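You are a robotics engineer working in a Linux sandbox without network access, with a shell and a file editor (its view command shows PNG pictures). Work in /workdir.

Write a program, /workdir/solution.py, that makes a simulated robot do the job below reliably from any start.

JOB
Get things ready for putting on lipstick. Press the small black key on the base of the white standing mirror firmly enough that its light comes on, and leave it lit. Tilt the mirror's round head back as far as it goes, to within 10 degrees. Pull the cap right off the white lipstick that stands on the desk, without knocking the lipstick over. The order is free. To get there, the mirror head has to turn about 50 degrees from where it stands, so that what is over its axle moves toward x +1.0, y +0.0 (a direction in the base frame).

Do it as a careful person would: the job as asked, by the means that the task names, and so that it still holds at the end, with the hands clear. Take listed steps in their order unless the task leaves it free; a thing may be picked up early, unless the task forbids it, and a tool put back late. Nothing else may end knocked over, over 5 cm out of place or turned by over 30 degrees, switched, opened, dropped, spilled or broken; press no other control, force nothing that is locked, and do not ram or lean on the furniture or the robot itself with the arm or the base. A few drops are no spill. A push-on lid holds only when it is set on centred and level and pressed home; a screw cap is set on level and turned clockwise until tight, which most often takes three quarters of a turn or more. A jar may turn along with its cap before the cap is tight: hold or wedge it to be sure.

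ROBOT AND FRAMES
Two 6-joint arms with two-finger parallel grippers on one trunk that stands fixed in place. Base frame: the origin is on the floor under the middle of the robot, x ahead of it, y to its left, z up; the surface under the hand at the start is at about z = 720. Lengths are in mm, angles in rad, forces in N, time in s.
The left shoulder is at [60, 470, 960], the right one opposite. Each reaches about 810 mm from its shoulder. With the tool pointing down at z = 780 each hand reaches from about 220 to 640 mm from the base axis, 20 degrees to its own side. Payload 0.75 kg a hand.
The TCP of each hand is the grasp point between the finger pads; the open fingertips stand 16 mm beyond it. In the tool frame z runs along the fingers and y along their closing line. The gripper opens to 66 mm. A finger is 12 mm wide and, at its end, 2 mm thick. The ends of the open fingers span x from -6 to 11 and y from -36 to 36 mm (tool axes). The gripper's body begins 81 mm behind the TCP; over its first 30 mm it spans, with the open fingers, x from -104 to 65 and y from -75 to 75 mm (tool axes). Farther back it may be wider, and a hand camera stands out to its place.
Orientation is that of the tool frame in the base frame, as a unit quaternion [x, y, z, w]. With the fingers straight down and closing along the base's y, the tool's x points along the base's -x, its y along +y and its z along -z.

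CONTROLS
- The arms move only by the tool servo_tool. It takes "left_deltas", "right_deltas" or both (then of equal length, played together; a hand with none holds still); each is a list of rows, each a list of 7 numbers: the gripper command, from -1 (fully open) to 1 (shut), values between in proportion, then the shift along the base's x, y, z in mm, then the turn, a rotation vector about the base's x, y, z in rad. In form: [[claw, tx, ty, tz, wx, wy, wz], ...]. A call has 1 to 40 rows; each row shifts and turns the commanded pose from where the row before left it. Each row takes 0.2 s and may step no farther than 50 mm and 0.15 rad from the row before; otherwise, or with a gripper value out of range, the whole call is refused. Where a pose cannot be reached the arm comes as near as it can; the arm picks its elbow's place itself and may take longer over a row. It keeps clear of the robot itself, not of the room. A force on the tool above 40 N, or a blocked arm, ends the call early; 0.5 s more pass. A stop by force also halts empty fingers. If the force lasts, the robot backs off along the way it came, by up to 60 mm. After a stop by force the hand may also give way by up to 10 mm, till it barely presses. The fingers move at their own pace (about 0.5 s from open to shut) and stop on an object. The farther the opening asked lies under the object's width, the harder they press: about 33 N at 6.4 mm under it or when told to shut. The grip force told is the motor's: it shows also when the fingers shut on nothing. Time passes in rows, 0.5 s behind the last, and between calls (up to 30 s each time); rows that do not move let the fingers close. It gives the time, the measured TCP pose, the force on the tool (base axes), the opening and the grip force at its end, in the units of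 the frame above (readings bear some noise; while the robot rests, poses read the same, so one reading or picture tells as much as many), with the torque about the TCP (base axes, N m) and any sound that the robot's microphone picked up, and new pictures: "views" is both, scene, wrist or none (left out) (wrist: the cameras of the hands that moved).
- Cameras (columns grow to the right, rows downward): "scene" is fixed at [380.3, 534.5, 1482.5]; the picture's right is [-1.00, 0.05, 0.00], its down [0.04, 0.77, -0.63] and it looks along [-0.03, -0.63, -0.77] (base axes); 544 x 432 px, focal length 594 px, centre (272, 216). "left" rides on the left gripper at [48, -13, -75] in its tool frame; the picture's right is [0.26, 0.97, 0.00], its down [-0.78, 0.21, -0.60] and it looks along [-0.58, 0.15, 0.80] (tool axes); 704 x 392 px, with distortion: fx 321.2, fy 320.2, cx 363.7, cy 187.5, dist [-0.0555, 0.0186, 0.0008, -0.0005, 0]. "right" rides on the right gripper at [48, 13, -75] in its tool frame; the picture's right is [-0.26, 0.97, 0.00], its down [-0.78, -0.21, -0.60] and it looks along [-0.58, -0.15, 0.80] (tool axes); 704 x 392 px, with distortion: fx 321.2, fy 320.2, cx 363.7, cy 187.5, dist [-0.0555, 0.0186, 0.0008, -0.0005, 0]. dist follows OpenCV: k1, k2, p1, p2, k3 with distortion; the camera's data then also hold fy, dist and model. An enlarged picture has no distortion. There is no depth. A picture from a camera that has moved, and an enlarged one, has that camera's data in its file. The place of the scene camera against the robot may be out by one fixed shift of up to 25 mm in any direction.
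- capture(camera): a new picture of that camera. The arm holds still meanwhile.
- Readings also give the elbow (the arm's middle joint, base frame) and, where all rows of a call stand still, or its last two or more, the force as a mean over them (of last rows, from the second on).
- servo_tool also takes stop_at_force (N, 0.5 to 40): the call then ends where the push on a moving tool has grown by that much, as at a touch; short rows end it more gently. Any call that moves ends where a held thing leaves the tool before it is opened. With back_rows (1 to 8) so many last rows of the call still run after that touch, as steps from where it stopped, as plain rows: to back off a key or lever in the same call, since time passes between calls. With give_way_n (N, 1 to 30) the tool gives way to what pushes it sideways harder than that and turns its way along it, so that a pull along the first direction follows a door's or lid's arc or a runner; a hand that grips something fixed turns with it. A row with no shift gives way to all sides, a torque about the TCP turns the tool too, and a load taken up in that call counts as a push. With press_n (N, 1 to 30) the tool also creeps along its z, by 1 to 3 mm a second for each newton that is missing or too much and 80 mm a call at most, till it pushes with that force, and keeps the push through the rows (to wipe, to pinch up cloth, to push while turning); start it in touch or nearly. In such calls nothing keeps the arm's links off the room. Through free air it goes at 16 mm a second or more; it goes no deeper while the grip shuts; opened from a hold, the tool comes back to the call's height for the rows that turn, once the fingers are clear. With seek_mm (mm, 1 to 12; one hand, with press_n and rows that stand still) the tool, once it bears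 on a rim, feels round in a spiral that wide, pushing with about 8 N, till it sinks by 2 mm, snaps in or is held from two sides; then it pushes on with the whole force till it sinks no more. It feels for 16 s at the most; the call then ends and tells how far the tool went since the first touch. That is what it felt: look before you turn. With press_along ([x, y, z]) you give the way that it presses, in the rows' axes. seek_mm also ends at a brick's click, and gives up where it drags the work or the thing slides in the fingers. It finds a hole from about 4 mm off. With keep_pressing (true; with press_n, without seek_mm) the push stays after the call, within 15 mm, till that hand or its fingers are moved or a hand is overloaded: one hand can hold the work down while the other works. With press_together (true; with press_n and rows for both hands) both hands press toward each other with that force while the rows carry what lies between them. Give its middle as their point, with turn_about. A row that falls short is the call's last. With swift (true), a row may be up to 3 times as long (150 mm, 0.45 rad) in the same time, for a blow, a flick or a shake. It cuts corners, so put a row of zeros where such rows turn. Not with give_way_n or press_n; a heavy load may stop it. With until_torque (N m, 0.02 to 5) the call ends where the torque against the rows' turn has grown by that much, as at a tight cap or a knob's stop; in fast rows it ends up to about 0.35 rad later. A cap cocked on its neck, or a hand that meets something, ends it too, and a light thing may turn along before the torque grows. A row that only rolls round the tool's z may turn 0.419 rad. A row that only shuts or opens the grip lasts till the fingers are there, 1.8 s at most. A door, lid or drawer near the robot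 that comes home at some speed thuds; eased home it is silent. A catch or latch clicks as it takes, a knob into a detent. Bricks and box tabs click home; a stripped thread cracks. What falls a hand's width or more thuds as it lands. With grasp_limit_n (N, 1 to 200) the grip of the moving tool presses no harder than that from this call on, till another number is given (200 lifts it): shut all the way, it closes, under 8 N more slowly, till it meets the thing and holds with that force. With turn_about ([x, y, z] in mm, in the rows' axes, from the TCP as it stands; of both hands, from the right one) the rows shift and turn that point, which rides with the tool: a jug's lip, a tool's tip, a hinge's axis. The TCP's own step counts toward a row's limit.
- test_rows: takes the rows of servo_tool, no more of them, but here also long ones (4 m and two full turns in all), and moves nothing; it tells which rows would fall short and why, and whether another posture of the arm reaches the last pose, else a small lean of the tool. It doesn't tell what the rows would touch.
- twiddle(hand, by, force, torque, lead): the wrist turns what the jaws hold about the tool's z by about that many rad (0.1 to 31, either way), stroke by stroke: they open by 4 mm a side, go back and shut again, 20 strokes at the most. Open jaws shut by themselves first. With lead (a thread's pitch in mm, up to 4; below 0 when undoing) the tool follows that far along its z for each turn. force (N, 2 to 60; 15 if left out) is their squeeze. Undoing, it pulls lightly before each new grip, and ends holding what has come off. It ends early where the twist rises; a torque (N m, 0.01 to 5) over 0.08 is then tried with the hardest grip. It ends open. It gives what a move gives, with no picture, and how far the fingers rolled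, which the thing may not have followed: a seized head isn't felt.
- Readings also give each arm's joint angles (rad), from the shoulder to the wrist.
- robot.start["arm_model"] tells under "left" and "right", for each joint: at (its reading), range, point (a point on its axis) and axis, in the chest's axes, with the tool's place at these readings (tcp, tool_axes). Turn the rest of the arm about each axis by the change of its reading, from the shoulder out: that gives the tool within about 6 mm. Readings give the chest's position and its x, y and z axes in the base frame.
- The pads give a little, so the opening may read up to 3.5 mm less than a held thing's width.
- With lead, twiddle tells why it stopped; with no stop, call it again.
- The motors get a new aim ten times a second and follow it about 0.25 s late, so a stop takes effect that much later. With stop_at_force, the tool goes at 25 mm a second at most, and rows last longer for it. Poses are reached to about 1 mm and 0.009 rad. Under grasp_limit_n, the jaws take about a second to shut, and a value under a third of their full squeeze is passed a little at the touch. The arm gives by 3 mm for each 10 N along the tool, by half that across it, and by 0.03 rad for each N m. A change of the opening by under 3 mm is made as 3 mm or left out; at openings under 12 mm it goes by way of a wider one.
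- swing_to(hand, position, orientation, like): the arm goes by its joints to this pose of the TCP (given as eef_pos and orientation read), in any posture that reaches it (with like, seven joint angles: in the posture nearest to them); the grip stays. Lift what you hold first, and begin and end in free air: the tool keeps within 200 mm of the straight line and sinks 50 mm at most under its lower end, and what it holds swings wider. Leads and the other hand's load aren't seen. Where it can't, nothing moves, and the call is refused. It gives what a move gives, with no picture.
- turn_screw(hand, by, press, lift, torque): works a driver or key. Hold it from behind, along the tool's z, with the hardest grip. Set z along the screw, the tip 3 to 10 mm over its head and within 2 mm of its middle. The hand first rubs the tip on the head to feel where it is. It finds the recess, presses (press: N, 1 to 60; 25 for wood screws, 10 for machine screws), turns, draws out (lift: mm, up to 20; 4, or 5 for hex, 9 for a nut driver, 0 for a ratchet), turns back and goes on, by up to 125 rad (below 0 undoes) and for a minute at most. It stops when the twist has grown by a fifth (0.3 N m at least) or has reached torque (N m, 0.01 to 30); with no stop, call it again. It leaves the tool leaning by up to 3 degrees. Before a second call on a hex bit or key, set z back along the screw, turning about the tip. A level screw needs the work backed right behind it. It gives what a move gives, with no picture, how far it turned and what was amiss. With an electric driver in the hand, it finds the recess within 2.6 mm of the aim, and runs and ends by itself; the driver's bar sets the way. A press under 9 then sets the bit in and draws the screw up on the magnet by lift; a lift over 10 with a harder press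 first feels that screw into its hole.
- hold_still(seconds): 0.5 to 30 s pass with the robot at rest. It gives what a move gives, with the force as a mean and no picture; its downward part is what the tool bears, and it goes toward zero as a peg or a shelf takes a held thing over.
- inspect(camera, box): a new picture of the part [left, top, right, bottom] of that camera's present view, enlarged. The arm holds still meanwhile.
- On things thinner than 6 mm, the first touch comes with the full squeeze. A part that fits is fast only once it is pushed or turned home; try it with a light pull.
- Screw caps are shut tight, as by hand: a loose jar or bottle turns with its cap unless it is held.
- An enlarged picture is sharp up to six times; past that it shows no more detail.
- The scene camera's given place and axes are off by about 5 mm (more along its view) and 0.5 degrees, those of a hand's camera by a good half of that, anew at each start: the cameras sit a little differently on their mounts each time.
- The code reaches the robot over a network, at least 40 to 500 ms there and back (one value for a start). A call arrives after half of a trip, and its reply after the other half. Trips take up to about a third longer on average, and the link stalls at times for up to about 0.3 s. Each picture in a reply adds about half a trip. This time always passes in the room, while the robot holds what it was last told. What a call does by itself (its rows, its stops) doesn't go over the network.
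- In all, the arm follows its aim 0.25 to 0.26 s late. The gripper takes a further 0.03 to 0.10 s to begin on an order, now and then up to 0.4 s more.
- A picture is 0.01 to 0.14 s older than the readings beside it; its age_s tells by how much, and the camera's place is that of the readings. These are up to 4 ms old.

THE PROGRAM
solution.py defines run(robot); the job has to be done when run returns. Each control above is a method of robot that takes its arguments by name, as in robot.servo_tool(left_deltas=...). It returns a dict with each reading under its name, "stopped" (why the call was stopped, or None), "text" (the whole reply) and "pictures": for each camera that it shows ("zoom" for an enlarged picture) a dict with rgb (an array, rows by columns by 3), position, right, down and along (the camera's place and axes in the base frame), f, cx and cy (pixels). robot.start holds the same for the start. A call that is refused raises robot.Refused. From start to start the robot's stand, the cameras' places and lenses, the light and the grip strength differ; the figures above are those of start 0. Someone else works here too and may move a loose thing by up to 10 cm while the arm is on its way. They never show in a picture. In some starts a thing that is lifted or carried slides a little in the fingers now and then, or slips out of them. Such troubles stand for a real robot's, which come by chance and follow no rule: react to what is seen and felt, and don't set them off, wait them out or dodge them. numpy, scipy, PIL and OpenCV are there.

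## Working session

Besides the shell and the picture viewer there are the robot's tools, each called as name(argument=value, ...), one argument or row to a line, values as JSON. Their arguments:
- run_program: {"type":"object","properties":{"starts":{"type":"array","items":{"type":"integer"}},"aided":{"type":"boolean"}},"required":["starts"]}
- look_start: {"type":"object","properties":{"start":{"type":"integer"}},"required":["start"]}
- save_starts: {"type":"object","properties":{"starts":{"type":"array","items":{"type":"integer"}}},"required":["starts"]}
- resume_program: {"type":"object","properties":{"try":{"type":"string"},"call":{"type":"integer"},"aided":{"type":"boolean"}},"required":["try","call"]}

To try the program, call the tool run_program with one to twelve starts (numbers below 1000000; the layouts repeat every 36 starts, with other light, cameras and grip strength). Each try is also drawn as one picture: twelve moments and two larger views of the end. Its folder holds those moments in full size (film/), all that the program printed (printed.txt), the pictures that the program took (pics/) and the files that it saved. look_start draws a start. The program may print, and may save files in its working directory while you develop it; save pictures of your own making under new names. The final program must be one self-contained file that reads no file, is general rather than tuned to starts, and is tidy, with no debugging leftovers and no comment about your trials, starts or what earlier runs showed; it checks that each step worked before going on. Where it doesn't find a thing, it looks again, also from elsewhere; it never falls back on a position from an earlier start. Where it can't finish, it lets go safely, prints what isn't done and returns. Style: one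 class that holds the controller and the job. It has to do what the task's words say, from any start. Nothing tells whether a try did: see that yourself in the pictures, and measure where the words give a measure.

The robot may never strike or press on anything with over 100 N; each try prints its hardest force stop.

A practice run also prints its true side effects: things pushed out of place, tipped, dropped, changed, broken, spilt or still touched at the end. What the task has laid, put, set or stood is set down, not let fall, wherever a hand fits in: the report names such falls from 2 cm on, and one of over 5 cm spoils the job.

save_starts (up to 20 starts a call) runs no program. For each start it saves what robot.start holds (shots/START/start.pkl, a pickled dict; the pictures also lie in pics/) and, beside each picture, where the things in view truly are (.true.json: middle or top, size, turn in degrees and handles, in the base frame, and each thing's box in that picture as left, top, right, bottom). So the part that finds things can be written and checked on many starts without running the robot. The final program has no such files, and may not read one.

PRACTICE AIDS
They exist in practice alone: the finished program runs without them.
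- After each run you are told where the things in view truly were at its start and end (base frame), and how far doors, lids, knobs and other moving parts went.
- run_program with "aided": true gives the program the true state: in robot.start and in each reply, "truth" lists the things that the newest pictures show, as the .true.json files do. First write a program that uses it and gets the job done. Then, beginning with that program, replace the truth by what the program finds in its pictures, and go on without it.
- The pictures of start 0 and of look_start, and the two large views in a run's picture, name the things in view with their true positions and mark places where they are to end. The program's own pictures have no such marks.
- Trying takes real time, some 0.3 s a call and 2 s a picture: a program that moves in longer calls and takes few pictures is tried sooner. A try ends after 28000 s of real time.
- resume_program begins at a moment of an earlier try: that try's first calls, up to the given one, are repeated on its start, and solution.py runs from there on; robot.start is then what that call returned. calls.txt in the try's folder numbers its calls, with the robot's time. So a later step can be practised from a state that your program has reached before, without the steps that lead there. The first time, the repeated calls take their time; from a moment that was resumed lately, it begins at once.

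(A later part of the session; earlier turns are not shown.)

run_program(
  starts=[9,10,11,12,13,15,16,17,18,19],
  aided=true,
)

```text
start 9: the program ran to its end; ended at 200 s after 136 calls; force stops 0; side effects: none; picture: runs/014_start9/film.png
truly, at the start (base frame, mm): mirror light key middle [388.0, 180.0, 738.0], slid to -0.0 (shut 0.0, open 2.0); mirror head middle [431.0, 180.0, 930.0], turned to 10.0 degrees (shut -10.0, open 60.0); white-cased pink lipstick middle [420.0, -60.0, 735.0], turned 0.0 degrees; lid middle [500.0, 430.0, 847.0], turned 80.0 degrees; lighted mirror middle [430.0, 180.0, 831.0], turned -90.0 degrees; white-cased pink lipstick cap middle [420.0, -60.0, 771.0], turned 0.0 degrees; micellar water bottle middle [500.0, 430.0, 786.0], turned 80.0 degrees; foundation brush middle [600.0, 411.0, 804.0], turned -9.0 degrees; blending brush middle [582.0, 459.0, 804.0], turned -130.0 degrees; lipstick stand middle [525.0, 20.0, 739.0], turned 0.0 degrees; foundation pump middle [625.0, 28.0, 826.0], slid to -0.0 (shut 0.0, open 5.0); powder brush middle [560.0, 320.0, 736.0], turned 4.0 degrees; eyeshadow brush middle [633.0, 450.0, 804.0], turned 110.0 degrees; white basket middle [550.0, -160.0, 748.0], turned 3.0 degrees; tumbler middle [605.0, 440.0, 766.0], turned 0.0 degrees
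truly, at the end (base frame, mm): mirror light key middle [387.0, 180.0, 738.0], slid to -0.0 (shut 0.0, open 2.0); mirror head middle [429.0, 180.0, 929.0], turned to 57.1 degrees (shut -10.0, open 60.0); white-cased pink lipstick middle [421.0, -59.0, 735.0], turned 1.0 degrees; lighted mirror middle [429.0, 180.0, 831.0], turned -91.0 degrees; lid middle [500.0, 430.0, 847.0], turned 80.0 degrees; white-cased pink lipstick sleeve middle [421.0, -59.0, 767.0], turned to 0.7 degrees (shut 0.0, open 540.0); white-cased pink lipstick bullet middle [421.0, -59.0, 764.0], slid to 0.0 (shut -1.0, open 23.0); white-cased pink lipstick cap middle [367.0, -23.0, 742.0], turned 1.0 degrees; micellar water bottle middle [500.0, 430.0, 786.0], turned 80.0 degrees; white basket middle [550.0, -160.0, 748.0], turned 3.0 degrees; foundation brush middle [600.0, 411.0, 804.0], turned -9.0 degrees
truly, parts that move: mirror light key slides from 0 (shut) to 2 (open) mm: -0 at the start, -0 to 1 on the way, -0 at the end; mirror head turns from -10 (shut) to 60 (open) degrees: 10 at the start, 10 to 57.1 on the way, 57.1 at the end; foundation pump slides from 0 (shut) to 5 (open) mm: -0 at the start, -0 to -0 on the way, -0 at the end; white-cased pink lipstick sleeve turns from 0 (shut) to 540 (open) degrees: 0.7 at the start, 0.7 to 0.7 on the way, 0.7 at the end; white-cased pink lipstick bullet slides from -1 (shut) to 23 (open) mm: 0 at the start, 0 to 0 on the way, 0 at the end

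start 10: the program ran to its end; ended at 213 s after 132 calls; force stops 0; side effects: none; picture: runs/014_start10/film.png
truly, at the start (base frame, mm): mirror light key middle [388.0, 80.0, 738.0], slid to -0.0 (shut 0.0, open 2.0); mirror head middle [431.0, 80.0, 930.0], turned to 10.0 degrees (shut -10.0, open 60.0); white-cased pink lipstick middle [420.0, -160.0, 735.0], turned 0.0 degrees; lid middle [500.0, 330.0, 847.0], turned 80.0 degrees; lighted mirror middle [430.0, 80.0, 831.0], turned -90.0 degrees; micellar water bottle middle [500.0, 330.0, 786.0], turned 80.0 degrees; white-cased pink lipstick cap middle [420.0, -160.0, 771.0], turned 0.0 degrees; foundation brush middle [600.0, 311.0, 804.0], turned -9.0 degrees; blending brush middle [582.0, 359.0, 804.0], turned -130.0 degrees; powder brush middle [560.0, 220.0, 736.0], turned 4.0 degrees; eyeshadow brush middle [633.0, 350.0, 804.0], turned 110.0 degrees; tumbler middle [605.0, 340.0, 766.0], turned 0.0 degrees; dip dish middle [510.0, 440.0, 735.0], turned 0.0 degrees; lipstick stand middle [525.0, -80.0, 739.0], turned 0.0 degrees; foundation pump middle [625.0, -72.0, 826.0], slid to -0.0 (shut 0.0, open 5.0); blush compact lid middle [775.0, 180.0, 930.0], turned to -0.0 degrees (shut 0.0, open 125.0)
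truly, at the end (base frame, mm): mirror light key middle [388.0, 82.0, 738.0], slid to -0.0 (shut 0.0, open 2.0); mirror head middle [431.0, 81.0, 929.0], turned to 59.1 degrees (shut -10.0, open 60.0); white-cased pink lipstick middle [422.0, -158.0, 735.0], turned 1.0 degrees; lid middle [500.0, 330.0, 847.0], turned 80.0 degrees; white-cased pink lipstick sleeve middle [422.0, -158.0, 767.0], turned to 4.1 degrees (shut 0.0, open 540.0); white-cased pink lipstick bullet middle [422.0, -158.0, 764.0], slid to 0.2 (shut -1.0, open 23.0); white-cased pink lipstick cap middle [369.0, -121.0, 742.0], turned 1.0 degrees; lighted mirror middle [430.0, 81.0, 831.0], turned -91.0 degrees; micellar water bottle middle [500.0, 330.0, 786.0], turned 80.0 degrees; foundation brush middle [600.0, 311.0, 804.0], turned -9.0 degrees; blending brush middle [582.0, 359.0, 804.0], turned -130.0 degrees; white basket middle [550.0, -260.0, 748.0], turned 3.0 degrees; lipstick stand middle [525.0, -80.0, 739.0], turned 0.0 degrees; foundation pump middle [625.0, -72.0, 826.0], slid to -0.0 (shut 0.0, open 5.0); dip dish middle [510.0, 440.0, 735.0], turned 0.0 degrees; eyeshadow brush middle [633.0, 350.0, 804.0], turned 110.0 degrees
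truly, parts that move: mirror light key slides from 0 (shut) to 2 (open) mm: -0 at the start, -0 to 1 on the way, -0 at the end; mirror head turns from -10 (shut) to 60 (open) degrees: 10 at the start, 10 to 59.1 on the way, 59.1 at the end; foundation pump slides from 0 (shut) to 5 (open) mm: -0 at the start, -0 to -0 on the way, -0 at the end; blush compact lid turns from 0 (shut) to 125 (open) degrees: -0 at the start, -0 to -0 on the way, -0 at the end; white-cased pink lipstick sleeve turns from 0 (shut) to 540 (open) degrees: 4.1 at the start, 4.1 to 4.1 on the way, 4.1 at the end; white-cased pink lipstick bullet slides from -1 (shut) to 23 (open) mm: 0.2 at the start, 0.2 to 0.2 on the way, 0.2 at the end; green eyeshadow palette lid turns from 0 (shut) to 125 (open) degrees: -0 at the start, -0 to -0 on the way, -0 at the end

start 11: the program ran to its end; ended at 202 s after 128 calls; force stops 0; side effects: none; picture: runs/014_start11/film.png
truly, at the start (base frame, mm): mirror light key middle [388.0, 130.0, 738.0], slid to -0.0 (shut 0.0, open 2.0); mirror head middle [431.0, 130.0, 930.0], turned to 10.0 degrees (shut -10.0, open 60.0); white-cased pink lipstick middle [420.0, -110.0, 735.0], turned 0.0 degrees; white-cased pink lipstick cap middle [420.0, -110.0, 771.0], turned 0.0 degrees; lid middle [500.0, 380.0, 847.0], turned 80.0 degrees; lighted mirror middle [430.0, 130.0, 831.0], turned -90.0 degrees; lipstick stand middle [525.0, -30.0, 739.0], turned 0.0 degrees; foundation pump middle [625.0, -22.0, 826.0], slid to -0.0 (shut 0.0, open 5.0); micellar water bottle middle [500.0, 380.0, 786.0], turned 80.0 degrees; white basket middle [550.0, -210.0, 748.0], turned 3.0 degrees; foundation brush middle [600.0, 361.0,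 804.0], turned -9.0 degrees; foundation bottle middle [625.0, -20.0, 767.0], turned 0.0 degrees; blending brush middle [582.0, 409.0, 804.0], turned -130.0 degrees; powder brush middle [560.0, 270.0, 736.0], turned 4.0 degrees; eyeshadow brush middle [633.0, 400.0, 804.0], turned 110.0 degrees; tumbler middle [605.0, 390.0, 766.0], turned 0.0 degrees
truly, at the end (base frame, mm): mirror light key middle [388.0, 131.0, 738.0], slid to -0.0 (shut 0.0, open 2.0); mirror head middle [431.0, 130.0, 929.0], turned to 60.0 degrees (shut -10.0, open 60.0); white-cased pink lipstick middle [422.0, -107.0, 735.0], turned -1.0 degrees; lid middle [500.0, 380.0, 847.0], turned 80.0 degrees; lighted mirror middle [430.0, 130.0, 831.0], turned -91.0 degrees; white-cased pink lipstick sleeve middle [422.0, -107.0, 767.0], turned to -0.0 degrees (shut 0.0, open 540.0); white-cased pink lipstick bullet middle [422.0, -107.0, 764.0], slid to -0.0 (shut -1.0, open 23.0); white-cased pink lipstick cap middle [366.0, -75.0, 742.0], turned 1.0 degrees; micellar water bottle middle [500.0, 380.0, 786.0], turned 80.0 degrees; foundation brush middle [600.0, 361.0, 804.0], turned -9.0 degrees; white basket middle [550.0, -210.0, 748.0], turned 3.0 degrees; blending brush middle [582.0, 409.0, 804.0], turned -130.0 degrees
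truly, parts that move: mirror light key slides from 0 (shut) to 2 (open) mm: -0 at the start, -0 to 1 on the way, -0 at the end; mirror head turns from -10 (shut) to 60 (open) degrees: 10 at the start, 10 to 60 on the way, 60 at the end; foundation pump slides from 0 (shut) to 5 (open) mm: -0 at the start, -0 to -0 on the way, -0 at the end; white-cased pink lipstick sleeve turns from 0 (shut) to 540 (open) degrees: -0 at the start, -0 to -0 on the way, -0 at the end; white-cased pink lipstick bullet slides from -1 (shut) to 23 (open) mm: -0 at the start, -0 to -0 on the way, -0 at the end; face drawer slides from 0 (shut) to 320 (open) mm: 0 at the start, 0 to 0 on the way, 0 at the end

start 12: the program ran to its end; ended at 198 s after 141 calls; force stops 0; side effects: none; picture: runs/014_start12/film.png
truly, at the start (base frame, mm): mirror light key middle [438.0, 180.0, 738.0], slid to -0.0 (shut 0.0, open 2.0); mirror head middle [481.0, 180.0, 930.0], turned to 10.0 degrees (shut -10.0, open 60.0); white-cased pink lipstick middle [470.0, -60.0, 735.0], turned 0.0 degrees; white-cased pink lipstick cap middle [470.0, -60.0, 771.0], turned 0.0 degrees; lid middle [550.0, 430.0, 847.0], turned 80.0 degrees; lighted mirror middle [480.0, 180.0, 831.0], turned -90.0 degrees; micellar water bottle middle [550.0, 430.0, 786.0], turned 80.0 degrees
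truly, at the end (base frame, mm): mirror light key middle [437.0, 181.0, 738.0], slid to -0.0 (shut 0.0, open 2.0); mirror head middle [480.0, 180.0, 929.0], turned to 59.3 degrees (shut -10.0, open 60.0); white-cased pink lipstick middle [470.0, -59.0, 735.0], turned 1.0 degrees; lighted mirror middle [479.0, 180.0, 831.0], turned -91.0 degrees; white-cased pink lipstick sleeve middle [470.0, -59.0, 767.0], turned to 2.0 degrees (shut 0.0, open 540.0); white-cased pink lipstick bullet middle [470.0, -60.0, 764.0], slid to 0.1 (shut -1.0, open 23.0); white-cased pink lipstick cap middle [417.0, -24.0, 742.0], turned 11.0 degrees; micellar water bottle middle [550.0, 430.0, 786.0], turned 80.0 degrees
truly, parts that move: mirror light key slides from 0 (shut) to 2 (open) mm: -0 at the start, -0 to 1.1 on the way, -0 at the end; mirror head turns from -10 (shut) to 60 (open) degrees: 10 at the start, 10 to 59.3 on the way, 59.3 at the end; foundation pump slides from 0 (shut) to 5 (open) mm: -0 at the start, -0 to -0 on the way, -0 at the end; white-cased pink lipstick sleeve turns from 0 (shut) to 540 (open) degrees: 2 at the start, 2 to 2 on the way, 2 at the end; white-cased pink lipstick bullet slides from -1 (shut) to 23 (open) mm: 0.1 at the start, 0.1 to 0.1 on the way, 0.1 at the end; eye drawer slides from 0 (shut) to 320 (open) mm: 0 at the start, 0 to 0 on the way, 0 at the end

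start 13: the program ran to its end; ended at 247 s after 146 calls; force stops 0; side effects: none; picture: runs/014_start13/film.png
truly, at the start (base frame, mm): mirror light key middle [388.0, 180.0, 738.0], slid to -0.0 (shut 0.0, open 2.0); mirror head middle [431.0, 180.0, 930.0], turned to 10.0 degrees (shut -10.0, open 60.0); white-cased pink lipstick middle [420.0, -60.0, 735.0], turned 0.0 degrees; white-cased pink lipstick cap middle [420.0, -60.0, 771.0], turned 0.0 degrees; foundation pump middle [625.0, 28.0, 826.0], slid to -0.0 (shut 0.0, open 5.0); lipstick stand middle [525.0, 20.0, 739.0], turned 0.0 degrees; lighted mirror middle [430.0, 180.0, 831.0], turned -90.0 degrees; white basket middle [550.0, -160.0, 748.0], turned 3.0 degrees; foundation bottle middle [625.0, 30.0, 767.0], turned 0.0 degrees; lid middle [500.0, 430.0, 847.0], turned 80.0 degrees
truly, at the end (base frame, mm): mirror light key middle [387.0, 180.0, 738.0], slid to -0.0 (shut 0.0, open 2.0); mirror head middle [430.0, 179.0, 929.0], turned to 58.2 degrees (shut -10.0, open 60.0); white-cased pink lipstick middle [421.0, -59.0, 735.0], turned 1.0 degrees; lighted mirror middle [429.0, 179.0, 831.0], turned -91.0 degrees; lid middle [500.0, 430.0, 847.0], turned 80.0 degrees; white-cased pink lipstick sleeve middle [421.0, -59.0, 767.0], turned to -0.0 degrees (shut 0.0, open 540.0); white-cased pink lipstick bullet middle [421.0, -59.0, 764.0], slid to -0.0 (shut -1.0, open 23.0); white-cased pink lipstick cap middle [366.0, -25.0, 742.0], turned 2.0 degrees; micellar water bottle middle [500.0, 430.0, 786.0], turned 80.0 degrees; white basket middle [550.0, -160.0, 748.0], turned 3.0 degrees; foundation brush middle [600.0, 411.0, 804.0], turned -9.0 degrees
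truly, parts that move: mirror light key slides from 0 (shut) to 2 (open) mm: -0 at the start, -0 to 1 on the way, -0 at the end; mirror head turns from -10 (shut) to 60 (open) degrees: 10 at the start, 10 to 58.2 on the way, 58.2 at the end; foundation pump slides from 0 (shut) to 5 (open) mm: -0 at the start, -0 to -0 on the way, -0 at the end; white-cased pink lipstick sleeve turns from 0 (shut) to 540 (open) degrees: -0 at the start, -0 to -0 on the way, -0 at the end; white-cased pink lipstick bullet slides from -1 (shut) to 23 (open) mm: -0 at the start, -0 to -0 on the way, -0 at the end; eye drawer slides from 0 (shut) to 320 (open) mm: 0 at the start, 0 to 0 on the way, 0 at the end

start 15: the program ran to its end; ended at 187 s after 132 calls; force stops 0; side effects: none; picture: runs/014_start15/film.png
truly, at the start (base frame, mm): mirror light key middle [388.0, 130.0, 738.0], slid to -0.0 (shut 0.0, open 2.0); mirror head middle [431.0, 130.0, 930.0], turned to 10.0 degrees (shut -10.0, open 60.0); white-cased pink lipstick middle [420.0, -110.0, 735.0], turned 0.0 degrees; lid middle [500.0, 380.0, 847.0], turned 80.0 degrees; lighted mirror middle [430.0, 130.0, 831.0], turned -90.0 degrees; micellar water bottle middle [500.0, 380.0, 786.0], turned 80.0 degrees; white-cased pink lipstick cap middle [420.0, -110.0, 771.0], turned 0.0 degrees; foundation brush middle [600.0, 361.0, 804.0], turned -9.0 degrees; blending brush middle [582.0, 409.0, 804.0], turned -130.0 degrees; powder brush middle [560.0, 270.0, 736.0], turned 4.0 degrees; eyeshadow brush middle [633.0, 400.0, 804.0], turned 110.0 degrees; tumbler middle [605.0, 390.0, 766.0], turned 0.0 degrees; lipstick stand middle [525.0, -30.0, 739.0], turned 0.0 degrees; foundation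 pump middle [625.0, -22.0, 826.0], slid to -0.0 (shut 0.0, open 5.0); dip dish middle [510.0, 490.0, 735.0], turned 0.0 degrees
truly, at the end (base frame, mm): mirror light key middle [386.0, 131.0, 738.0], slid to -0.0 (shut 0.0, open 2.0); mirror head middle [428.0, 131.0, 929.0], turned to 56.8 degrees (shut -10.0, open 60.0); white-cased pink lipstick middle [421.0, -109.0, 735.0], turned 3.0 degrees; lid middle [500.0, 380.0, 847.0], turned 80.0 degrees; lighted mirror middle [428.0, 131.0, 831.0], turned -90.0 degrees; white-cased pink lipstick sleeve middle [421.0, -109.0, 767.0], turned to 0.1 degrees (shut 0.0, open 540.0); white-cased pink lipstick bullet middle [421.0, -109.0, 764.0], slid to 0.0 (shut -1.0, open 23.0); white-cased pink lipstick cap middle [368.0, -72.0, 742.0], turned 1.0 degrees; micellar water bottle middle [500.0, 380.0, 786.0], turned 80.0 degrees; white basket middle [550.0, -210.0, 748.0], turned 3.0 degrees; foundation brush middle [600.0, 361.0, 804.0], turned -9.0 degrees; blending brush middle [582.0, 409.0, 804.0], turned -130.0 degrees
truly, parts that move: mirror light key slides from 0 (shut) to 2 (open) mm: -0 at the start, -0 to 0.6 on the way, -0 at the end; mirror head turns from -10 (shut) to 60 (open) degrees: 10 at the start, 10 to 56.8 on the way, 56.8 at the end; foundation pump slides from 0 (shut) to 5 (open) mm: -0 at the start, -0 to -0 on the way, -0 at the end; setting powder compact lid turns from 0 (shut) to 125 (open) degrees: -0 at the start, -0 to -0 on the way, -0 at the end; white-cased pink lipstick sleeve turns from 0 (shut) to 540 (open) degrees: 0.1 at the start, 0.1 to 0.1 on the way, 0.1 at the end; white-cased pink lipstick bullet slides from -1 (shut) to 23 (open) mm: 0 at the start, 0 to 0 on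 the way, 0 at the end; face drawer slides from 0 (shut) to 320 (open) mm: 0 at the start, 0 to 0 on the way, 0 at the end

start 16: the program ran to its end; ended at 199 s after 145 calls; force stops 0; side effects: none; picture: runs/014_start16/film.png
truly, at the start (base frame, mm): mirror light key middle [438.0, 180.0, 738.0], slid to -0.0 (shut 0.0, open 2.0); mirror head middle [481.0, 180.0, 930.0], turned to 10.0 degrees (shut -10.0, open 60.0); white-cased pink lipstick middle [470.0, -60.0, 735.0], turned 0.0 degrees; white-cased pink lipstick cap middle [470.0, -60.0, 771.0], turned 0.0 degrees; lid middle [550.0, 430.0, 847.0], turned 80.0 degrees; lighted mirror middle [480.0, 180.0, 831.0], turned -90.0 degrees; lipstick stand middle [575.0, 20.0, 739.0], turned 0.0 degrees
truly, at the end (base frame, mm): mirror light key middle [435.0, 182.0, 738.0], slid to -0.0 (shut 0.0, open 2.0); mirror head middle [478.0, 181.0, 929.0], turned to 59.2 degrees (shut -10.0, open 60.0); white-cased pink lipstick middle [472.0, -59.0, 735.0], turned 1.0 degrees; lighted mirror middle [477.0, 181.0, 831.0], turned -92.0 degrees; white-cased pink lipstick sleeve middle [472.0, -59.0, 767.0], turned to 1.0 degrees (shut 0.0, open 540.0); lid middle [550.0, 430.0, 847.0], turned 80.0 degrees; white-cased pink lipstick bullet middle [472.0, -60.0, 764.0], slid to 0.0 (shut -1.0, open 23.0); white-cased pink lipstick cap middle [417.0, -26.0, 742.0], turned 5.0 degrees; micellar water bottle middle [550.0, 430.0, 786.0], turned 80.0 degrees
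truly, parts that move: mirror light key slides from 0 (shut) to 2 (open) mm: -0 at the start, -0 to 0.8 on the way, -0 at the end; mirror head turns from -10 (shut) to 60 (open) degrees: 10 at the start, 10 to 59.2 on the way, 59.2 at the end; foundation pump slides from 0 (shut) to 5 (open) mm: -0 at the start, -0 to -0 on the way, -0 at the end; white-cased pink lipstick sleeve turns from 0 (shut) to 540 (open) degrees: 1 at the start, 1 to 1 on the way, 1 at the end; white-cased pink lipstick bullet slides from -1 (shut) to 23 (open) mm: 0 at the start, 0 to 0 on the way, 0 at the end; face drawer slides from 0 (shut) to 320 (open) mm: 0 at the start, 0 to 0 on the way, 0 at the end; eye drawer slides from 0 (shut) to 320 (open) mm: 0 at the start, 0 to 0 on the way, 0 at the end; desk fan vanes turns from 0 (shut) to 180 (open) degrees: 0 at the start, 0 to 0 on the way, 0 at the end

start 17: the program ran to its end; ended at 191 s after 137 calls; force stops 0; side effects: none; picture: runs/014_start17/film.png
truly, at the start (base frame, mm): mirror light key middle [388.0, 180.0, 738.0], slid to -0.0 (shut 0.0, open 2.0); mirror head middle [431.0, 180.0, 930.0], turned to 10.0 degrees (shut -10.0, open 60.0); white-cased pink lipstick middle [420.0, -60.0, 735.0], turned 0.0 degrees; white-cased pink lipstick cap middle [420.0, -60.0, 771.0], turned 0.0 degrees; lid middle [500.0, 430.0, 847.0], turned 80.0 degrees; micellar water bottle middle [500.0, 430.0, 786.0], turned 80.0 degrees; lipstick stand middle [525.0, 20.0, 739.0], turned 0.0 degrees; foundation brush middle [600.0, 411.0, 804.0], turned -9.0 degrees; foundation pump middle [625.0, 28.0, 826.0], slid to -0.0 (shut 0.0, open 5.0); lighted mirror middle [430.0, 180.0, 831.0], turned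 -90.0 degrees; blending brush middle [582.0, 459.0, 804.0], turned -130.0 degrees; white basket middle [550.0, -160.0, 748.0], turned 3.0 degrees; foundation bottle middle [625.0, 30.0, 767.0], turned 0.0 degrees; eyeshadow brush middle [633.0, 450.0, 804.0], turned 110.0 degrees; powder brush middle [560.0, 320.0, 736.0], turned 4.0 degrees; tumbler middle [605.0, 440.0, 766.0], turned 0.0 degrees
truly, at the end (base frame, mm): mirror light key middle [388.0, 181.0, 738.0], slid to -0.0 (shut 0.0, open 2.0); mirror head middle [431.0, 180.0, 929.0], turned to 58.5 degrees (shut -10.0, open 60.0); white-cased pink lipstick middle [422.0, -61.0, 735.0], turned 2.0 degrees; lighted mirror middle [430.0, 180.0, 831.0], turned -90.0 degrees; lid middle [500.0, 430.0, 847.0], turned 80.0 degrees; white-cased pink lipstick sleeve middle [422.0, -61.0, 767.0], turned to -0.0 degrees (shut 0.0, open 540.0); white-cased pink lipstick bullet middle [422.0, -61.0, 764.0], slid to -0.0 (shut -1.0, open 23.0); white-cased pink lipstick cap middle [371.0, -23.0, 742.0], turned 3.0 degrees; micellar water bottle middle [500.0, 430.0, 786.0], turned 80.0 degrees; white basket middle [550.0, -160.0, 748.0], turned 3.0 degrees; foundation brush middle [600.0, 411.0, 804.0], turned -9.0 degrees
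truly, parts that move: mirror light key slides from 0 (shut) to 2 (open) mm: -0 at the start, -0 to 1.1 on the way, -0 at the end; mirror head turns from -10 (shut) to 60 (open) degrees: 10 at the start, 10 to 58.5 on the way, 58.5 at the end; foundation pump slides from 0 (shut) to 5 (open) mm: -0 at the start, -0 to -0 on the way, -0 at the end; white-cased pink lipstick sleeve turns from 0 (shut) to 540 (open) degrees: -0 at the start, -0 to -0 on the way, -0 at the end; white-cased pink lipstick bullet slides from -1 (shut) to 23 (open) mm: -0 at the start, -0 to -0 on the way, -0 at the end; face drawer slides from 0 (shut) to 320 (open) mm: 0 at the start, 0 to 0 on the way, 0 at the end; eye drawer slides from 0 (shut) to 320 (open) mm: 0 at the start, 0 to 0 on the way, 0 at the end

start 18: the program ran to its end; ended at 203 s after 140 calls; force stops 0; side effects: none; picture: runs/014_start18/film.png
truly, at the start (base frame, mm): mirror light key middle [388.0, 80.0, 738.0], slid to -0.0 (shut 0.0, open 2.0); mirror head middle [431.0, 80.0, 930.0], turned to 10.0 degrees (shut -10.0, open 60.0); white-cased pink lipstick middle [420.0, -160.0, 735.0], turned 0.0 degrees; lid middle [500.0, 330.0, 847.0], turned 80.0 degrees; lighted mirror middle [430.0, 80.0, 831.0], turned -90.0 degrees; white-cased pink lipstick cap middle [420.0, -160.0, 771.0], turned 0.0 degrees; micellar water bottle middle [500.0, 330.0, 786.0], turned 80.0 degrees; foundation brush middle [600.0, 311.0, 804.0], turned -9.0 degrees; blending brush middle [582.0, 359.0, 804.0], turned -130.0 degrees; lipstick stand middle [525.0, -80.0, 739.0], turned 0.0 degrees; foundation pump middle [625.0, -72.0, 826.0], slid to -0.0 (shut 0.0, open 5.0); powder brush middle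 [560.0, 220.0, 736.0], turned 4.0 degrees
truly, at the end (base frame, mm): mirror light key middle [387.0, 82.0, 738.0], slid to -0.0 (shut 0.0, open 2.0); mirror head middle [430.0, 81.0, 929.0], turned to 58.1 degrees (shut -10.0, open 60.0); white-cased pink lipstick middle [422.0, -159.0, 735.0], turned 0.0 degrees; lid middle [500.0, 330.0, 847.0], turned 80.0 degrees; white-cased pink lipstick sleeve middle [422.0, -159.0, 767.0], turned to -0.0 degrees (shut 0.0, open 540.0); white-cased pink lipstick bullet middle [422.0, -159.0, 764.0], slid to -0.0 (shut -1.0, open 23.0); white-cased pink lipstick cap middle [373.0, -120.0, 742.0], turned 0.0 degrees; lighted mirror middle [429.0, 81.0, 831.0], turned -91.0 degrees; micellar water bottle middle [500.0, 330.0, 786.0], turned 80.0 degrees; foundation brush middle [600.0, 311.0, 804.0], turned -9.0 degrees; blending brush middle [582.0, 359.0, 804.0], turned -130.0 degrees; white basket middle [550.0, -260.0, 748.0], turned 3.0 degrees; lipstick stand middle [525.0, -80.0, 739.0], turned 0.0 degrees; dip dish middle [510.0, 440.0, 735.0], turned 0.0 degrees; powder brush middle [560.0, 220.0, 736.0], turned 4.0 degrees; eyeshadow brush middle [633.0, 350.0, 804.0], turned 110.0 degrees
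truly, parts that move: mirror light key slides from 0 (shut) to 2 (open) mm: -0 at the start, -0 to 1 on the way, -0 at the end; mirror head turns from -10 (shut) to 60 (open) degrees: 10 at the start, 10 to 58.1 on the way, 58.1 at the end; foundation pump slides from 0 (shut) to 5 (open) mm: -0 at the start, -0 to -0 on the way, -0 at the end; blush compact lid turns from 0 (shut) to 125 (open) degrees: -0 at the start, -0 to -0 on the way, -0 at the end; white-cased pink lipstick sleeve turns from 0 (shut) to 540 (open) degrees: -0 at the start, -0 to -0 on the way, -0 at the end; white-cased pink lipstick bullet slides from -1 (shut) to 23 (open) mm: -0 at the start, -0 to -0 on the way, -0 at the end; green eyeshadow palette lid turns from 0 (shut) to 125 (open) degrees: -0 at the start, -0 to -0 on the way, -0 at the end

start 19: the program ran to its end; ended at 244 s after 151 calls; force stops 0; side effects: none; picture: runs/014_start19/film.png
truly, at the start (base frame, mm): mirror light key middle [388.0, 130.0, 738.0], slid to -0.0 (shut 0.0, open 2.0); mirror head middle [431.0, 130.0, 930.0], turned to 10.0 degrees (shut -10.0, open 60.0); white-cased pink lipstick middle [420.0, -110.0, 735.0], turned 0.0 degrees; white-cased pink lipstick cap middle [420.0, -110.0, 771.0], turned 0.0 degrees; lighted mirror middle [430.0, 130.0, 831.0], turned -90.0 degrees; lid middle [500.0, 380.0, 847.0], turned 80.0 degrees; lipstick stand middle [525.0, -30.0, 739.0], turned 0.0 degrees; foundation pump middle [625.0, -22.0, 826.0], slid to -0.0 (shut 0.0, open 5.0)
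truly, at the end (base frame, mm): mirror light key middle [389.0, 128.0, 738.0], slid to -0.0 (shut 0.0, open 2.0); mirror head middle [432.0, 129.0, 929.0], turned to 58.1 degrees (shut -10.0, open 60.0); white-cased pink lipstick middle [422.0, -110.0, 735.0], turned 1.0 degrees; lid middle [500.0, 380.0, 847.0], turned 80.0 degrees; lighted mirror middle [431.0, 129.0, 831.0], turned -89.0 degrees; white-cased pink lipstick sleeve middle [422.0, -110.0, 767.0], turned to 4.6 degrees (shut 0.0, open 540.0); white-cased pink lipstick bullet middle [422.0, -110.0, 764.0], slid to 0.2 (shut -1.0, open 23.0); white-cased pink lipstick cap middle [369.0, -73.0, 742.0], turned 1.0 degrees; micellar water bottle middle [500.0, 380.0, 786.0], turned 80.0 degrees; white basket middle [550.0, -210.0, 748.0], turned 3.0 degrees; foundation brush middle [600.0, 361.0, 804.0], turned -9.0 degrees; blending brush middle [582.0, 409.0, 804.0], turned -130.0 degrees
truly, parts that move: mirror light key slides from 0 (shut) to 2 (open) mm: -0 at the start, -0 to 1 on the way, -0 at the end; mirror head turns from -10 (shut) to 60 (open) degrees: 10 at the start, 10 to 58.1 on the way, 58.1 at the end; foundation pump slides from 0 (shut) to 5 (open) mm: -0 at the start, -0 to -0 on the way, -0 at the end; white-cased pink lipstick sleeve turns from 0 (shut) to 540 (open) degrees: 4.6 at the start, 4.6 to 4.6 on the way, 4.6 at the end; white-cased pink lipstick bullet slides from -1 (shut) to 23 (open) mm: 0.2 at the start, 0.2 to 0.2 on the way, 0.2 at the end
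```

```bash
cd /workdir && cat > dev/sum.sh <<'E'
#!/bin/bash
# short summary of runs with prefix $1
for d in /workdir/runs/$1*; do echo "== ${d##*/}: $(grep glow $d/log.txt | sed 's/.*glow//' | tr -d '\n') minshare $(grep -oE '(stic|mirr|body) 0\.[1-9][0-9]' $d/log.txt | sort -k2 | head -3 | tr '\n' ' ') pull $(grep -B0 -A1 'heard: pop' $d/log.txt | grep -oE 'push l [0-9]+' | tr '\n' ' ') key $(grep -A1 'click' $d/log.txt | grep -oE 'push l -[0-9]+'| tr '\n' ' ')"; grep -E 'MOVED|REPLY stop|thud' $d/log.txt | grep -v 'lipstick cap' | cut -c1-150; cut -c1-200 $d/printed.txt; done
E
chmod +x dev/sum.sh; dev/sum.sh 014
```

```text
== 014_start10:  [131.7 197.8] [255.  202.2] minshare mirr 0.53 mirr 0.74 mirr 0.74  pull push l 4  key push l -2 
174.4 MOVED lid [500. 330. 847.] -> [615. 460. 768.] 70.0 0
178.7 MOVED lid [615. 460. 768.] -> [500. 330. 847.] 80.0 0
== 014_start11:  [167.3 247.3] [255.  222.8] minshare mirr 0.77 stic 0.77 stic 0.78  pull push l 4  key push l -2 
166.2 MOVED lid [500. 380. 847.] -> [615. 510. 768.] 70.0 0
195.0 MOVED lid [615. 510. 768.] -> [500. 380. 847.] 80.0 0
== 014_start12:  [165.2 243.5] [254.5 217. ] minshare mirr 0.42 mirr 0.78 mirr 0.80  pull push l 2  key push l -2 
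162.6 MOVED lid [550. 430. 847.] -> [665. 560. 768.] 70.0 0
191.1 MOVED lid [665. 560. 768.] -> [550. 430. 847.] 80.0 0
== 014_start13:  [130.7 200.2] [240.7 191. ] minshare mirr 0.36 stic 0.76 mirr 0.77  pull push l 4  key push l -2 
200.2 MOVED lid [500. 430. 847.] -> [615. 560. 768.] 70.0 0
239.5 MOVED lid [615. 560. 768.] -> [500. 430. 847.] 80.0 0
== 014_start15:  [145.2 213.7] [240.7 181. ] minshare mirr 0.76 mirr 0.80 mirr 0.82  pull push l 4  key 
152.6 MOVED lid [500. 380. 847.] -> [615. 510. 768.] 70.0 0
180.6 MOVED lid [615. 510. 768.] -> [500. 380. 847.] 80.0 0
== 014_start16:  [136.7 217. ] [253.3 216.7] minshare mirr 0.73 mirr 0.75 mirr 0.76  pull push l 6  key push l -2 
== 014_start17:  [133.3 205.2] [236. 172.] minshare mirr 0.76 stic 0.78 mirr 0.79  pull push l 6  key push l -2 
== 014_start18:  [120.5 188.5] [238.3 181.3] minshare mirr 0.71 mirr 0.72 mirr 0.74  pull push l 6  key push l -2 
165.9 MOVED lid [500. 330. 847.] -> [615. 460. 768.] 70.0 0
170.6 MOVED lid [615. 460. 768.] -> [500. 330. 847.] 80.0 0
== 014_start19:  [138.2 217.8] [255. 221.] minshare mirr 0.77 mirr 0.81 stic 0.81  pull push l 4  key push l -2 
190.2 MOVED lid [500. 380. 847.] -> [615. 510. 768.] 70.0 0
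196.2 MOVED lid [615. 510. 768.] -> [500. 380. 847.] 80.0 0
== 014_start9:  [148.3 219. ] [254.7 202. ] minshare mirr 0.43 mirr 0.79 stic 0.79  pull push l 6  key push l -5 
166.1 MOVED lid [500. 430. 847.] -> [615. 560. 768.] 70.0 0
170.0 MOVED lid [615. 560. 768.] -> [500. 430. 847.] 80.0 0
170.0 MOVED lid [500. 430. 847.] -> [615. 560. 768.] 70.0 0
194.1 MOVED lid [615. 560. 768.] -> [500. 430. 847.] 80.0 0
```

```bash
cd /workdir && grep -v MOVED runs/014_start13/log.txt | cut -c1-135; echo; grep -E "settle" runs/014_start19/log.txt | cut -c1-80
```

```text
  7.9 v01 l mirr 0.83 | M [427.8 171.   -1.3   8.7] L [0. 0. 0.] d 718.0
 13.0 v02 l mirr 0.91 | M [428.  173.   -1.2   9.5] L [0. 0. 0.] d 721.8
 17.3 v03 l mirr 0.92 | M [430.2 175.5  -0.5   9.7] L [0. 0. 0.] d 723.7
 21.3 v04 l mirr 0.89 | M [432.5 176.4  -0.1   9.7] L [0. 0. 0.] d 718.2
 24.5 v05 l mirr 0.96 | M [432.6 176.1  -0.1   9.7] L [0. 0. 0.] d 718.6
 24.5 glow [130.7 200.2]
 27.5 v06 l mirr 0.82 | M [433.7 175.3   0.1   9.7] L [0. 0. 0.] d 720.0
 30.4 grip l 0.0 23.1 [357.6 175.9 760.4]
 36.5 settle l 2.8 -> 0.6 in 4 tip [391.4 175.6 746.9] push 0.0 F [-2.7, 1.3, -8.2] [-0.23, 0.43, -0.1]
 36.5 v07 l mirr 0.81 | M [433.8 175.1  -0.    9.7] L [0. 0. 0.] d 720.0
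 40.1 settle l 2.9 -> 0.3 in 1 tip [392.  175.3 740.2] push 0.0 F [5.5, -3.0, 3.0] [-0.17, 0.37, -0.25]
 41.4 REPLY None ['heard: click, click']
 41.4 push l -2 [391.9 174.6 738.9] [-3.5, 2.4, 13.1]
 41.4 settle l 1.9 -> 1.9 in 0 tip [391.9 174.6 738.9] push -2 F [-3.5, 2.4, 13.1] [0.23, -0.29, 0.3]
 50.5 v08 l mirr 0.87 | M [433.6 173.7   0.1   9.7] L [0. 0. 0.] d 720.0
 50.5 glow [240.7 191. ]
 55.5 v09 r fing 1.00 stic 0.00 | M [433.6 173.7   0.1   9.7] L [0. 0. 0.] d 720.0
 59.3 v10 r stic 0.95 | M [433.6 173.7   0.1   9.7] L [386.7 -43.2   0. ] d 720.2
 62.2 v11 r stic 0.94 mirr 0.36 | M [433.6 173.7   0.1   9.7] L [400.5 -45.    0. ] d 720.2
 66.6 v12 r stic 0.79 mirr 0.86 | M [433.6 173.8   0.    9.7] L [423.8 -64.6   0. ] d 720.0
 71.1 v13 r stic 0.78 mirr 0.00 | M [433.6 173.8   0.    9.7] L [424.1 -64.2   0. ] d 719.9
 79.7 v14 l stic 0.92 mirr 0.00 | M [433.1 174.7  -0.5   9.7] L [420.9 -63.1  -0.1] d 720.4
 82.5 v15 l stic 0.86 mirr 0.00 | M [433.3 174.6  -0.6   9.7] L [420.9 -63.2  -0.1] d 720.3
 82.5 plan_grasps [ 75  35 -35  42]
 93.5 v16 r stic 0.81 | M [433.2 174.7  -0.6   9.7] L [420.9 -63.1  -0.1] d 720.4
 99.0 v17 r stic 0.81 | M [433.2 174.7  -0.6   9.7] L [420.9 -63.1  -0.1] d 720.5
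107.3 settle r 2.4 -> 1.4 in 5 tip [420.4 -61.  725.6] push 0.0 F [-4.7, -1.2, -7.4] [-0.38, -0.02, -0.21]
107.3 v18 r stic 0.88 | M [433.2 174.7  -0.6   9.7] L [420.9 -63.1  -0.1] d 720.5
112.3 settle r 1.8 -> 1.0 in 4 tip [420.3 -62.4 726. ] push 0.0 F [-6.6, -6.2, 3.0] [0.34, 0.01, 0.18]
115.6 grip r 17.2 33.2 [420.5 -61.6 726. ]
117.2 settle r 1.2 -> 1.2 in 0 tip [420.3 -61.9 725.8] push -6 F [-6.4, -4.7, 8.8] [0.23, -0.02, -0.15]
122.0 v19 l stic 0.89 | M [433.3 174.6  -0.6   9.7] L [419.3 -63.1  -0.4] d 720.5
126.2 v20 l stic 0.98 | M [433.4 174.6  -0.6   9.7] L [419.1 -63.3  -0.4] d 720.5
134.3 settle l 3.4 -> 3.5 in 5 tip [417.9 -64.8 774.2] push 0.0 F [-0.2, -3.1, -7.6] [0.2, -0.14, 0.39]
134.3 v21 l stic 0.97 | M [433.4 174.5  -0.6   9.7] L [419.4 -63.3  -0.5] d 720.4
138.2 settle l 3.1 -> 1.3 in 3 tip [420.5 -66.  777.6] push 0.0 F [7.6, -17.7, -11.6] [0.17, -0.12, 0.41]
141.5 grip l 17.4 33.1 [420.7 -64.9 777.6]
142.6 push l 2 [419.9 -65.3 777.4] [4.0, -7.2, -5.6]
143.8 REPLY None ['heard: pop']
143.8 push l 4 [421.4 -67.7 781.7] [-2.0, 1.9, -8.7]
158.1 settle l 6.8 -> 1.0 in 2 tip [368.1 -27.3 755.9] push 0.0 F [-4.3, 8.6, 1.2] [-0.03, 0.35, -0.36]
159.5 settle l 1.0 -> 1.0 in 0 tip [368.3 -27.2 747.4] push 0.0 F [-5.1, 11.9, 8.6] [-0.04, 0.46, -0.21]
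182.5 v22 r stic 0.76 cap 0.86 | M [433.4 174.7  -0.6   9.7] L [420.9 -62.6  -0.2] d 720.4
189.6 v23 l mirr 0.77 | M [433.3 174.9  -0.5   9.7] L [421.1 -62.6  -0.3] d 720.7
193.4 v24 l mirr 0.88 | M [433.1 175.3  -0.4   9.7] L [421.1 -62.3  -0.3] d 720.6
193.4 plan_tilt ('left', (1, 56, 35))
200.2 v25 l mirr 0.97 | M [433.4 174.9  -0.5   9.8] L [421.2 -62.6  -0.3] d 720.8
205.2 v26 l mirr 0.83 | M [433.4 175.1  -0.6   9.8] L [421.2 -62.5  -0.3] d 720.5
209.1 settle l 3.3 -> 0.5 in 1 tip [439.8 239.2 964.9] push 0.0 F [-7.6, 1.5, 2.4] [0.07, -0.22, 0.18]
212.4 grip l 18.1 33.0 [438.8 239.1 962. ]
215.2 settle l 2.6 -> 1.0 in 1 tip [444.9 239.9 962.9] push 0.0 F [-14.7, 1.3, -0.7] [0.36, -1.07, 0.44]
216.8 settle l 0.9 -> 0.9 in 0 tip [449.6 239.  962.2] push 0.0 F [-16.2, 1.0, 0.0] [0.17, -1.03, 0.32]
218.5 settle l 0.9 -> 0.9 in 0 tip [453.8 239.2 959.6] push 0.0 F [-17.0, 2.6, 0.1] [0.47, -0.94, 0.33]
221.3 settle l 2.5 -> 2.0 in 1 tip [458.3 239.3 957.3] push 0.0 F [14.9, 2.5, 8.0] [0.25, -0.24, -0.2]
223.0 settle l 2.1 -> 2.1 in 0 tip [461.3 239.4 953.9] push 0.0 F [-19.9, 2.7, 4.1] [0.37, -0.81, 0.36]
228.0 settle l 3.2 -> 1.9 in 3 tip [462.9 238.1 949.2] push 0.0 F [1.9, 5.0, 17.8] [-0.04, 0.18, -0.18]
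239.5 v27 l mirr 0.81 | M [433.  174.5  -1.5  58.7] L [421.2 -62.5  -0.3] d 720.5
242.9 v28 l mirr 0.91 | M [432.5 174.3  -1.5  58.7] L [421.  -62.5  -0.3] d 720.5
242.9 CLEAR

 30.2 settle l 4.1 -> 0.9 in 1 tip [388.5 130.9 746.8] push 0.0 F [-6.5, 11.4, 6
 32.6 settle l 1.1 -> 1.1 in 0 tip [388.7 130.7 738.9] push 0.0 F [-6.8, 10.4, 8
 33.8 settle l 1.8 -> 1.8 in 0 tip [388.7 130.2 738. ] push -2 F [-6.4, 13.5, 12
 95.0 settle r 1.9 -> 3.1 in 5 tip [ 421.5 -108.3  726.4] push 0.0 F [3.2, 2.4, 
 96.7 settle r 3.3 -> 1.0 in 1 tip [ 419.3 -108.1  725.3] push 0.0 F [-3.0, -0.8
101.7 settle r 1.0 -> 1.0 in 0 tip [ 418.2 -106.8  725.3] push -6 F [-7.1, -4.6,
119.4 settle l 1.8 -> 1.1 in 5 tip [ 418.9 -109.3  775.6] push 0.0 F [7.7, -17.9
122.2 settle l 1.8 -> 0.8 in 2 tip [ 418.9 -108.9  776. ] push 0.0 F [-0.9, 0.8,
147.9 settle l 8.7 -> 0.8 in 2 tip [368.2 -71.2 755.4] push 0.0 F [-6.6, 15.1, 8
150.6 settle l 2.6 -> 1.0 in 1 tip [368.4 -71.2 746.6] push 0.0 F [4.2, -7.8, -4
204.3 settle l 2.0 -> 0.8 in 5 tip [436.8 193.9 963.4] push 0.0 F [13.7, -4.4, -
214.8 settle l 4.1 -> 3.1 in 5 tip [442.  191.9 963.7] push 0.0 F [15.2, -3.0, 7
217.8 settle l 3.1 -> 2.4 in 1 tip [446.5 193.2 962.1] push 0.0 F [6.0, -4.2, 11
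219.4 settle l 2.1 -> 2.1 in 0 tip [450.6 194.2 959.5] push 0.0 F [-11.2, 0.9, 1
221.1 settle l 2.1 -> 2.1 in 0 tip [454.5 194.5 956.3] push 0.0 F [-11.8, 1.1, 1
223.9 settle l 2.8 -> 2.5 in 1 tip [458.4 194.7 952.7] push 0.0 F [22.8, -5.1, 1
225.5 settle l 2.4 -> 2.4 in 0 tip [460.5 195.4 948.4] push 0.0 F [-12.5, 1.0, 1
```

```bash
cd /workdir && cat runs/014*/log.txt runs/013*/log.txt | grep settle | awk '$8>=3 {print}' | cut -c1-100 | head -50
```

```text
 89.5 settle r 1.2 -> 0.9 in 4 tip [ 404.4 -165.7  723.6] push 0.0 F [5.9, 2.6, -4.7] [-0.33, 0.1, -
111.2 settle l 1.6 -> 1.6 in 5 tip [ 404.  -167.6  774.9] push 0.0 F [-2.0, 9.5, -1.5] [-0.17, 0.1, 
116.6 settle l 2.7 -> 2.6 in 5 tip [ 403.1 -167.9  774.1] push 0.0 F [-0.4, 2.8, -7.1] [-0.27, 0.15,
 30.1 settle l 5.8 -> 1.3 in 3 tip [392.3 130.7 741.5] push 0.0 F [6.0, -11.7, -10.1] [0.2, -0.19, 0
108.3 settle l 3.2 -> 1.3 in 5 tip [ 423.9 -111.4  772.8] push 0.0 F [8.4, -21.9, -8.4] [0.26, 0.0, 
 34.6 settle l 2.7 -> 3.1 in 5 tip [441.5 178.1 738.9] push -2 F [5.5, -1.6, 19.7] [0.25, -0.38, 0.3
 91.9 settle r 3.3 -> 1.0 in 5 tip [469.9 -61.  724.1] push 0.0 F [8.7, 6.4, -8.0] [-0.44, -0.02, -0
128.2 settle l 2.4 -> 1.7 in 3 tip [418.5 -24.5 745.6] push 0.0 F [0.9, -4.8, 6.6] [0.17, -0.09, 0.3
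 36.5 settle l 2.8 -> 0.6 in 4 tip [391.4 175.6 746.9] push 0.0 F [-2.7, 1.3, -8.2] [-0.23, 0.43, -0
107.3 settle r 2.4 -> 1.4 in 5 tip [420.4 -61.  725.6] push 0.0 F [-4.7, -1.2, -7.4] [-0.38, -0.02, 
112.3 settle r 1.8 -> 1.0 in 4 tip [420.3 -62.4 726. ] push 0.0 F [-6.6, -6.2, 3.0] [0.34, 0.01, 0.1
134.3 settle l 3.4 -> 3.5 in 5 tip [417.9 -64.8 774.2] push 0.0 F [-0.2, -3.1, -7.6] [0.2, -0.14, 0.
138.2 settle l 3.1 -> 1.3 in 3 tip [420.5 -66.  777.6] push 0.0 F [7.6, -17.7, -11.6] [0.17, -0.12, 
228.0 settle l 3.2 -> 1.9 in 3 tip [462.9 238.1 949.2] push 0.0 F [1.9, 5.0, 17.8] [-0.04, 0.18, -0.
 76.8 settle r 1.6 -> 0.5 in 3 tip [ 422.7 -102.5  723.7] push 0.0 F [-3.9, -3.2, -8.2] [0.41, -0.04
 95.0 settle l 1.9 -> 5.0 in 5 tip [ 421.5 -102.7  771.5] push 0.0 F [-0.8, 2.9, -5.0] [-0.28, 0.12,
 97.8 settle l 4.7 -> 1.3 in 3 tip [ 423.6 -103.8  776.2] push 0.0 F [1.1, -1.7, -9.1] [-0.06, 0.0, 
 26.2 settle l 4.3 -> 1.0 in 3 tip [439.5 182.5 744.3] push 0.0 F [-3.7, 1.9, -7.2] [0.17, -0.25, 0.
 81.0 settle r 1.5 -> 1.1 in 5 tip [470.1 -55.3 722.9] push 0.0 F [-1.9, -1.0, -9.3] [0.29, 0.08, 0.
 99.5 settle l 2.4 -> 5.6 in 5 tip [471.1 -55.6 771. ] push 0.0 F [9.2, -14.1, -10.1] [-0.2, 0.11, -
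171.1 settle l 3.4 -> 2.0 in 5 tip [488.3 244.6 965.6] push 0.0 F [-12.8, 1.4, 0.5] [-0.15, 0.12, -0
 81.2 settle r 2.6 -> 0.8 in 4 tip [423.5 -45.6 723.7] push 0.0 F [-3.6, -2.8, -6.9] [0.31, 0.03, 0.
 99.3 settle l 1.7 -> 1.3 in 5 tip [424.6 -50.  776. ] push 0.0 F [2.9, -6.8, -6.1] [0.14, -0.06, 0.
101.0 settle l 2.7 -> 2.9 in 5 tip [ 419.2 -153.7  774.9] push 0.0 F [-1.1, 3.7, -4.3] [-0.22, 0.12,
105.5 settle l 3.0 -> 1.9 in 5 tip [ 419.7 -155.6  778.7] push 0.0 F [-5.6, 16.0, 6.3] [-0.23, 0.11,
 95.0 settle r 1.9 -> 3.1 in 5 tip [ 421.5 -108.3  726.4] push 0.0 F [3.2, 2.4, 2.0] [0.34, 0.01, 0.
119.4 settle l 1.8 -> 1.1 in 5 tip [ 418.9 -109.3  775.6] push 0.0 F [7.7, -17.9, -6.8] [0.26, 0.0, 
204.3 settle l 2.0 -> 0.8 in 5 tip [436.8 193.9 963.4] push 0.0 F [13.7, -4.4, -2.8] [0.14, -0.08, -
214.8 settle l 4.1 -> 3.1 in 5 tip [442.  191.9 963.7] push 0.0 F [15.2, -3.0, 7.8] [-0.19, 0.05, -0
 90.3 settle r 2.8 -> 0.7 in 5 tip [414.3 -60.  721.7] push 0.0 F [7.2, 4.9, -8.5] [0.34, 0.02, 0.22
130.9 settle l 2.0 -> 1.6 in 5 tip [363.7 -25.1 742.8] push 0.0 F [8.0, -8.0, 7.7] [0.09, 0.29, -0.1
 29.1 settle l 7.9 -> 0.9 in 5 tip [436.1 184.9 745.9] push 0.0 F [7.3, -9.7, -11.5] [-0.1, 0.2, -0.
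161.3 settle l 3.5 -> 1.4 in 5 tip [469.2 -56.1 775.3] push 0.0 F [1.1, -2.1, -7.5] [0.27, -0.03, 0.
182.7 settle l 10.5 -> 1.1 in 4 tip [417.8 -18.3 755.7] push 0.0 F [6.4, -10.6, -7.5] [0.02, -0.03, 
232.3 settle l 5.5 -> 0.6 in 3 tip [484.4 245.6 962.9] push 0.0 F [1.3, -0.8, -3.3] [0.28, -0.15, 0.
 89.0 settle r 2.2 -> 0.6 in 4 tip [ 432.5 -101.   725.3] push 0.0 F [-2.7, -1.4, -7.7] [-0.33, 0.0,
111.0 settle l 2.1 -> 3.8 in 5 tip [ 434.1 -106.5  780.2] push 0.0 F [10.5, -20.2, -10.6] [-0.17, -0
137.7 settle l 9.7 -> 7.6 in 5 tip [381.4 -67.3 754.3] push 0.0 F [-0.4, 4.3, 31.7] [0.03, -0.29, 0.
 85.0 settle r 3.3 -> 0.8 in 4 tip [474.  -49.  723.5] push 0.0 F [9.4, 8.1, -8.3] [-0.42, -0.11, -0
103.6 settle l 1.0 -> 1.4 in 5 tip [476.  -50.5 775. ] push 0.0 F [1.6, -0.4, -8.0] [-0.26, 0.1, -0.
110.9 settle l 3.8 -> 2.9 in 5 tip [434.8 -44.2 772.6] push 0.0 F [5.2, -13.0, -5.8] [0.25, -0.07, 0
192.9 settle r 3.3 -> 2.3 in 5 tip [439.8 -42.9 725.3] push 0.0 F [6.9, 7.7, -13.3] [0.38, -0.03, 0.
198.8 settle r 2.9 -> 3.3 in 5 tip [439.6 -39.5 725.3] push 0.0 F [3.6, 4.5, -2.6] [-0.12, 0.06, -0.
221.8 settle l 1.8 -> 3.0 in 5 tip [442.1 -41.7 772.9] push 0.0 F [6.6, -12.5, -11.1] [-0.1, 0.35, -
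225.5 settle l 3.4 -> 0.9 in 3 tip [443.  -43.2 776.4] push 0.0 F [4.6, -7.0, -0.5] [-0.04, 0.19, 0.
300.8 settle l 2.6 -> 0.3 in 3 tip [451.1 255.8 960.9] push 0.0 F [-14.8, 1.6, -0.7] [-0.27, 0.21, -
105.3 settle r 2.3 -> 2.4 in 5 tip [ 423.4 -106.8  725.8] push 0.0 F [-5.6, -4.6, 5.2] [-0.4, 0.09, 
130.4 settle l 2.0 -> 0.8 in 3 tip [ 421.9 -108.   775.7] push 0.0 F [-5.4, 12.9, 1.8] [0.25, -0.06,
136.6 settle l 2.2 -> 1.4 in 4 tip [ 421.8 -107.1  774.2] push 0.0 F [0.9, 2.0, -6.7] [-0.26, 0.14, 
 27.5 settle l 3.5 -> 0.7 in 3 tip [439.8 178.3 746.3] push 0.0 F [-0.6, 1.2, -8.9] [0.04, -0.09, 0.
```

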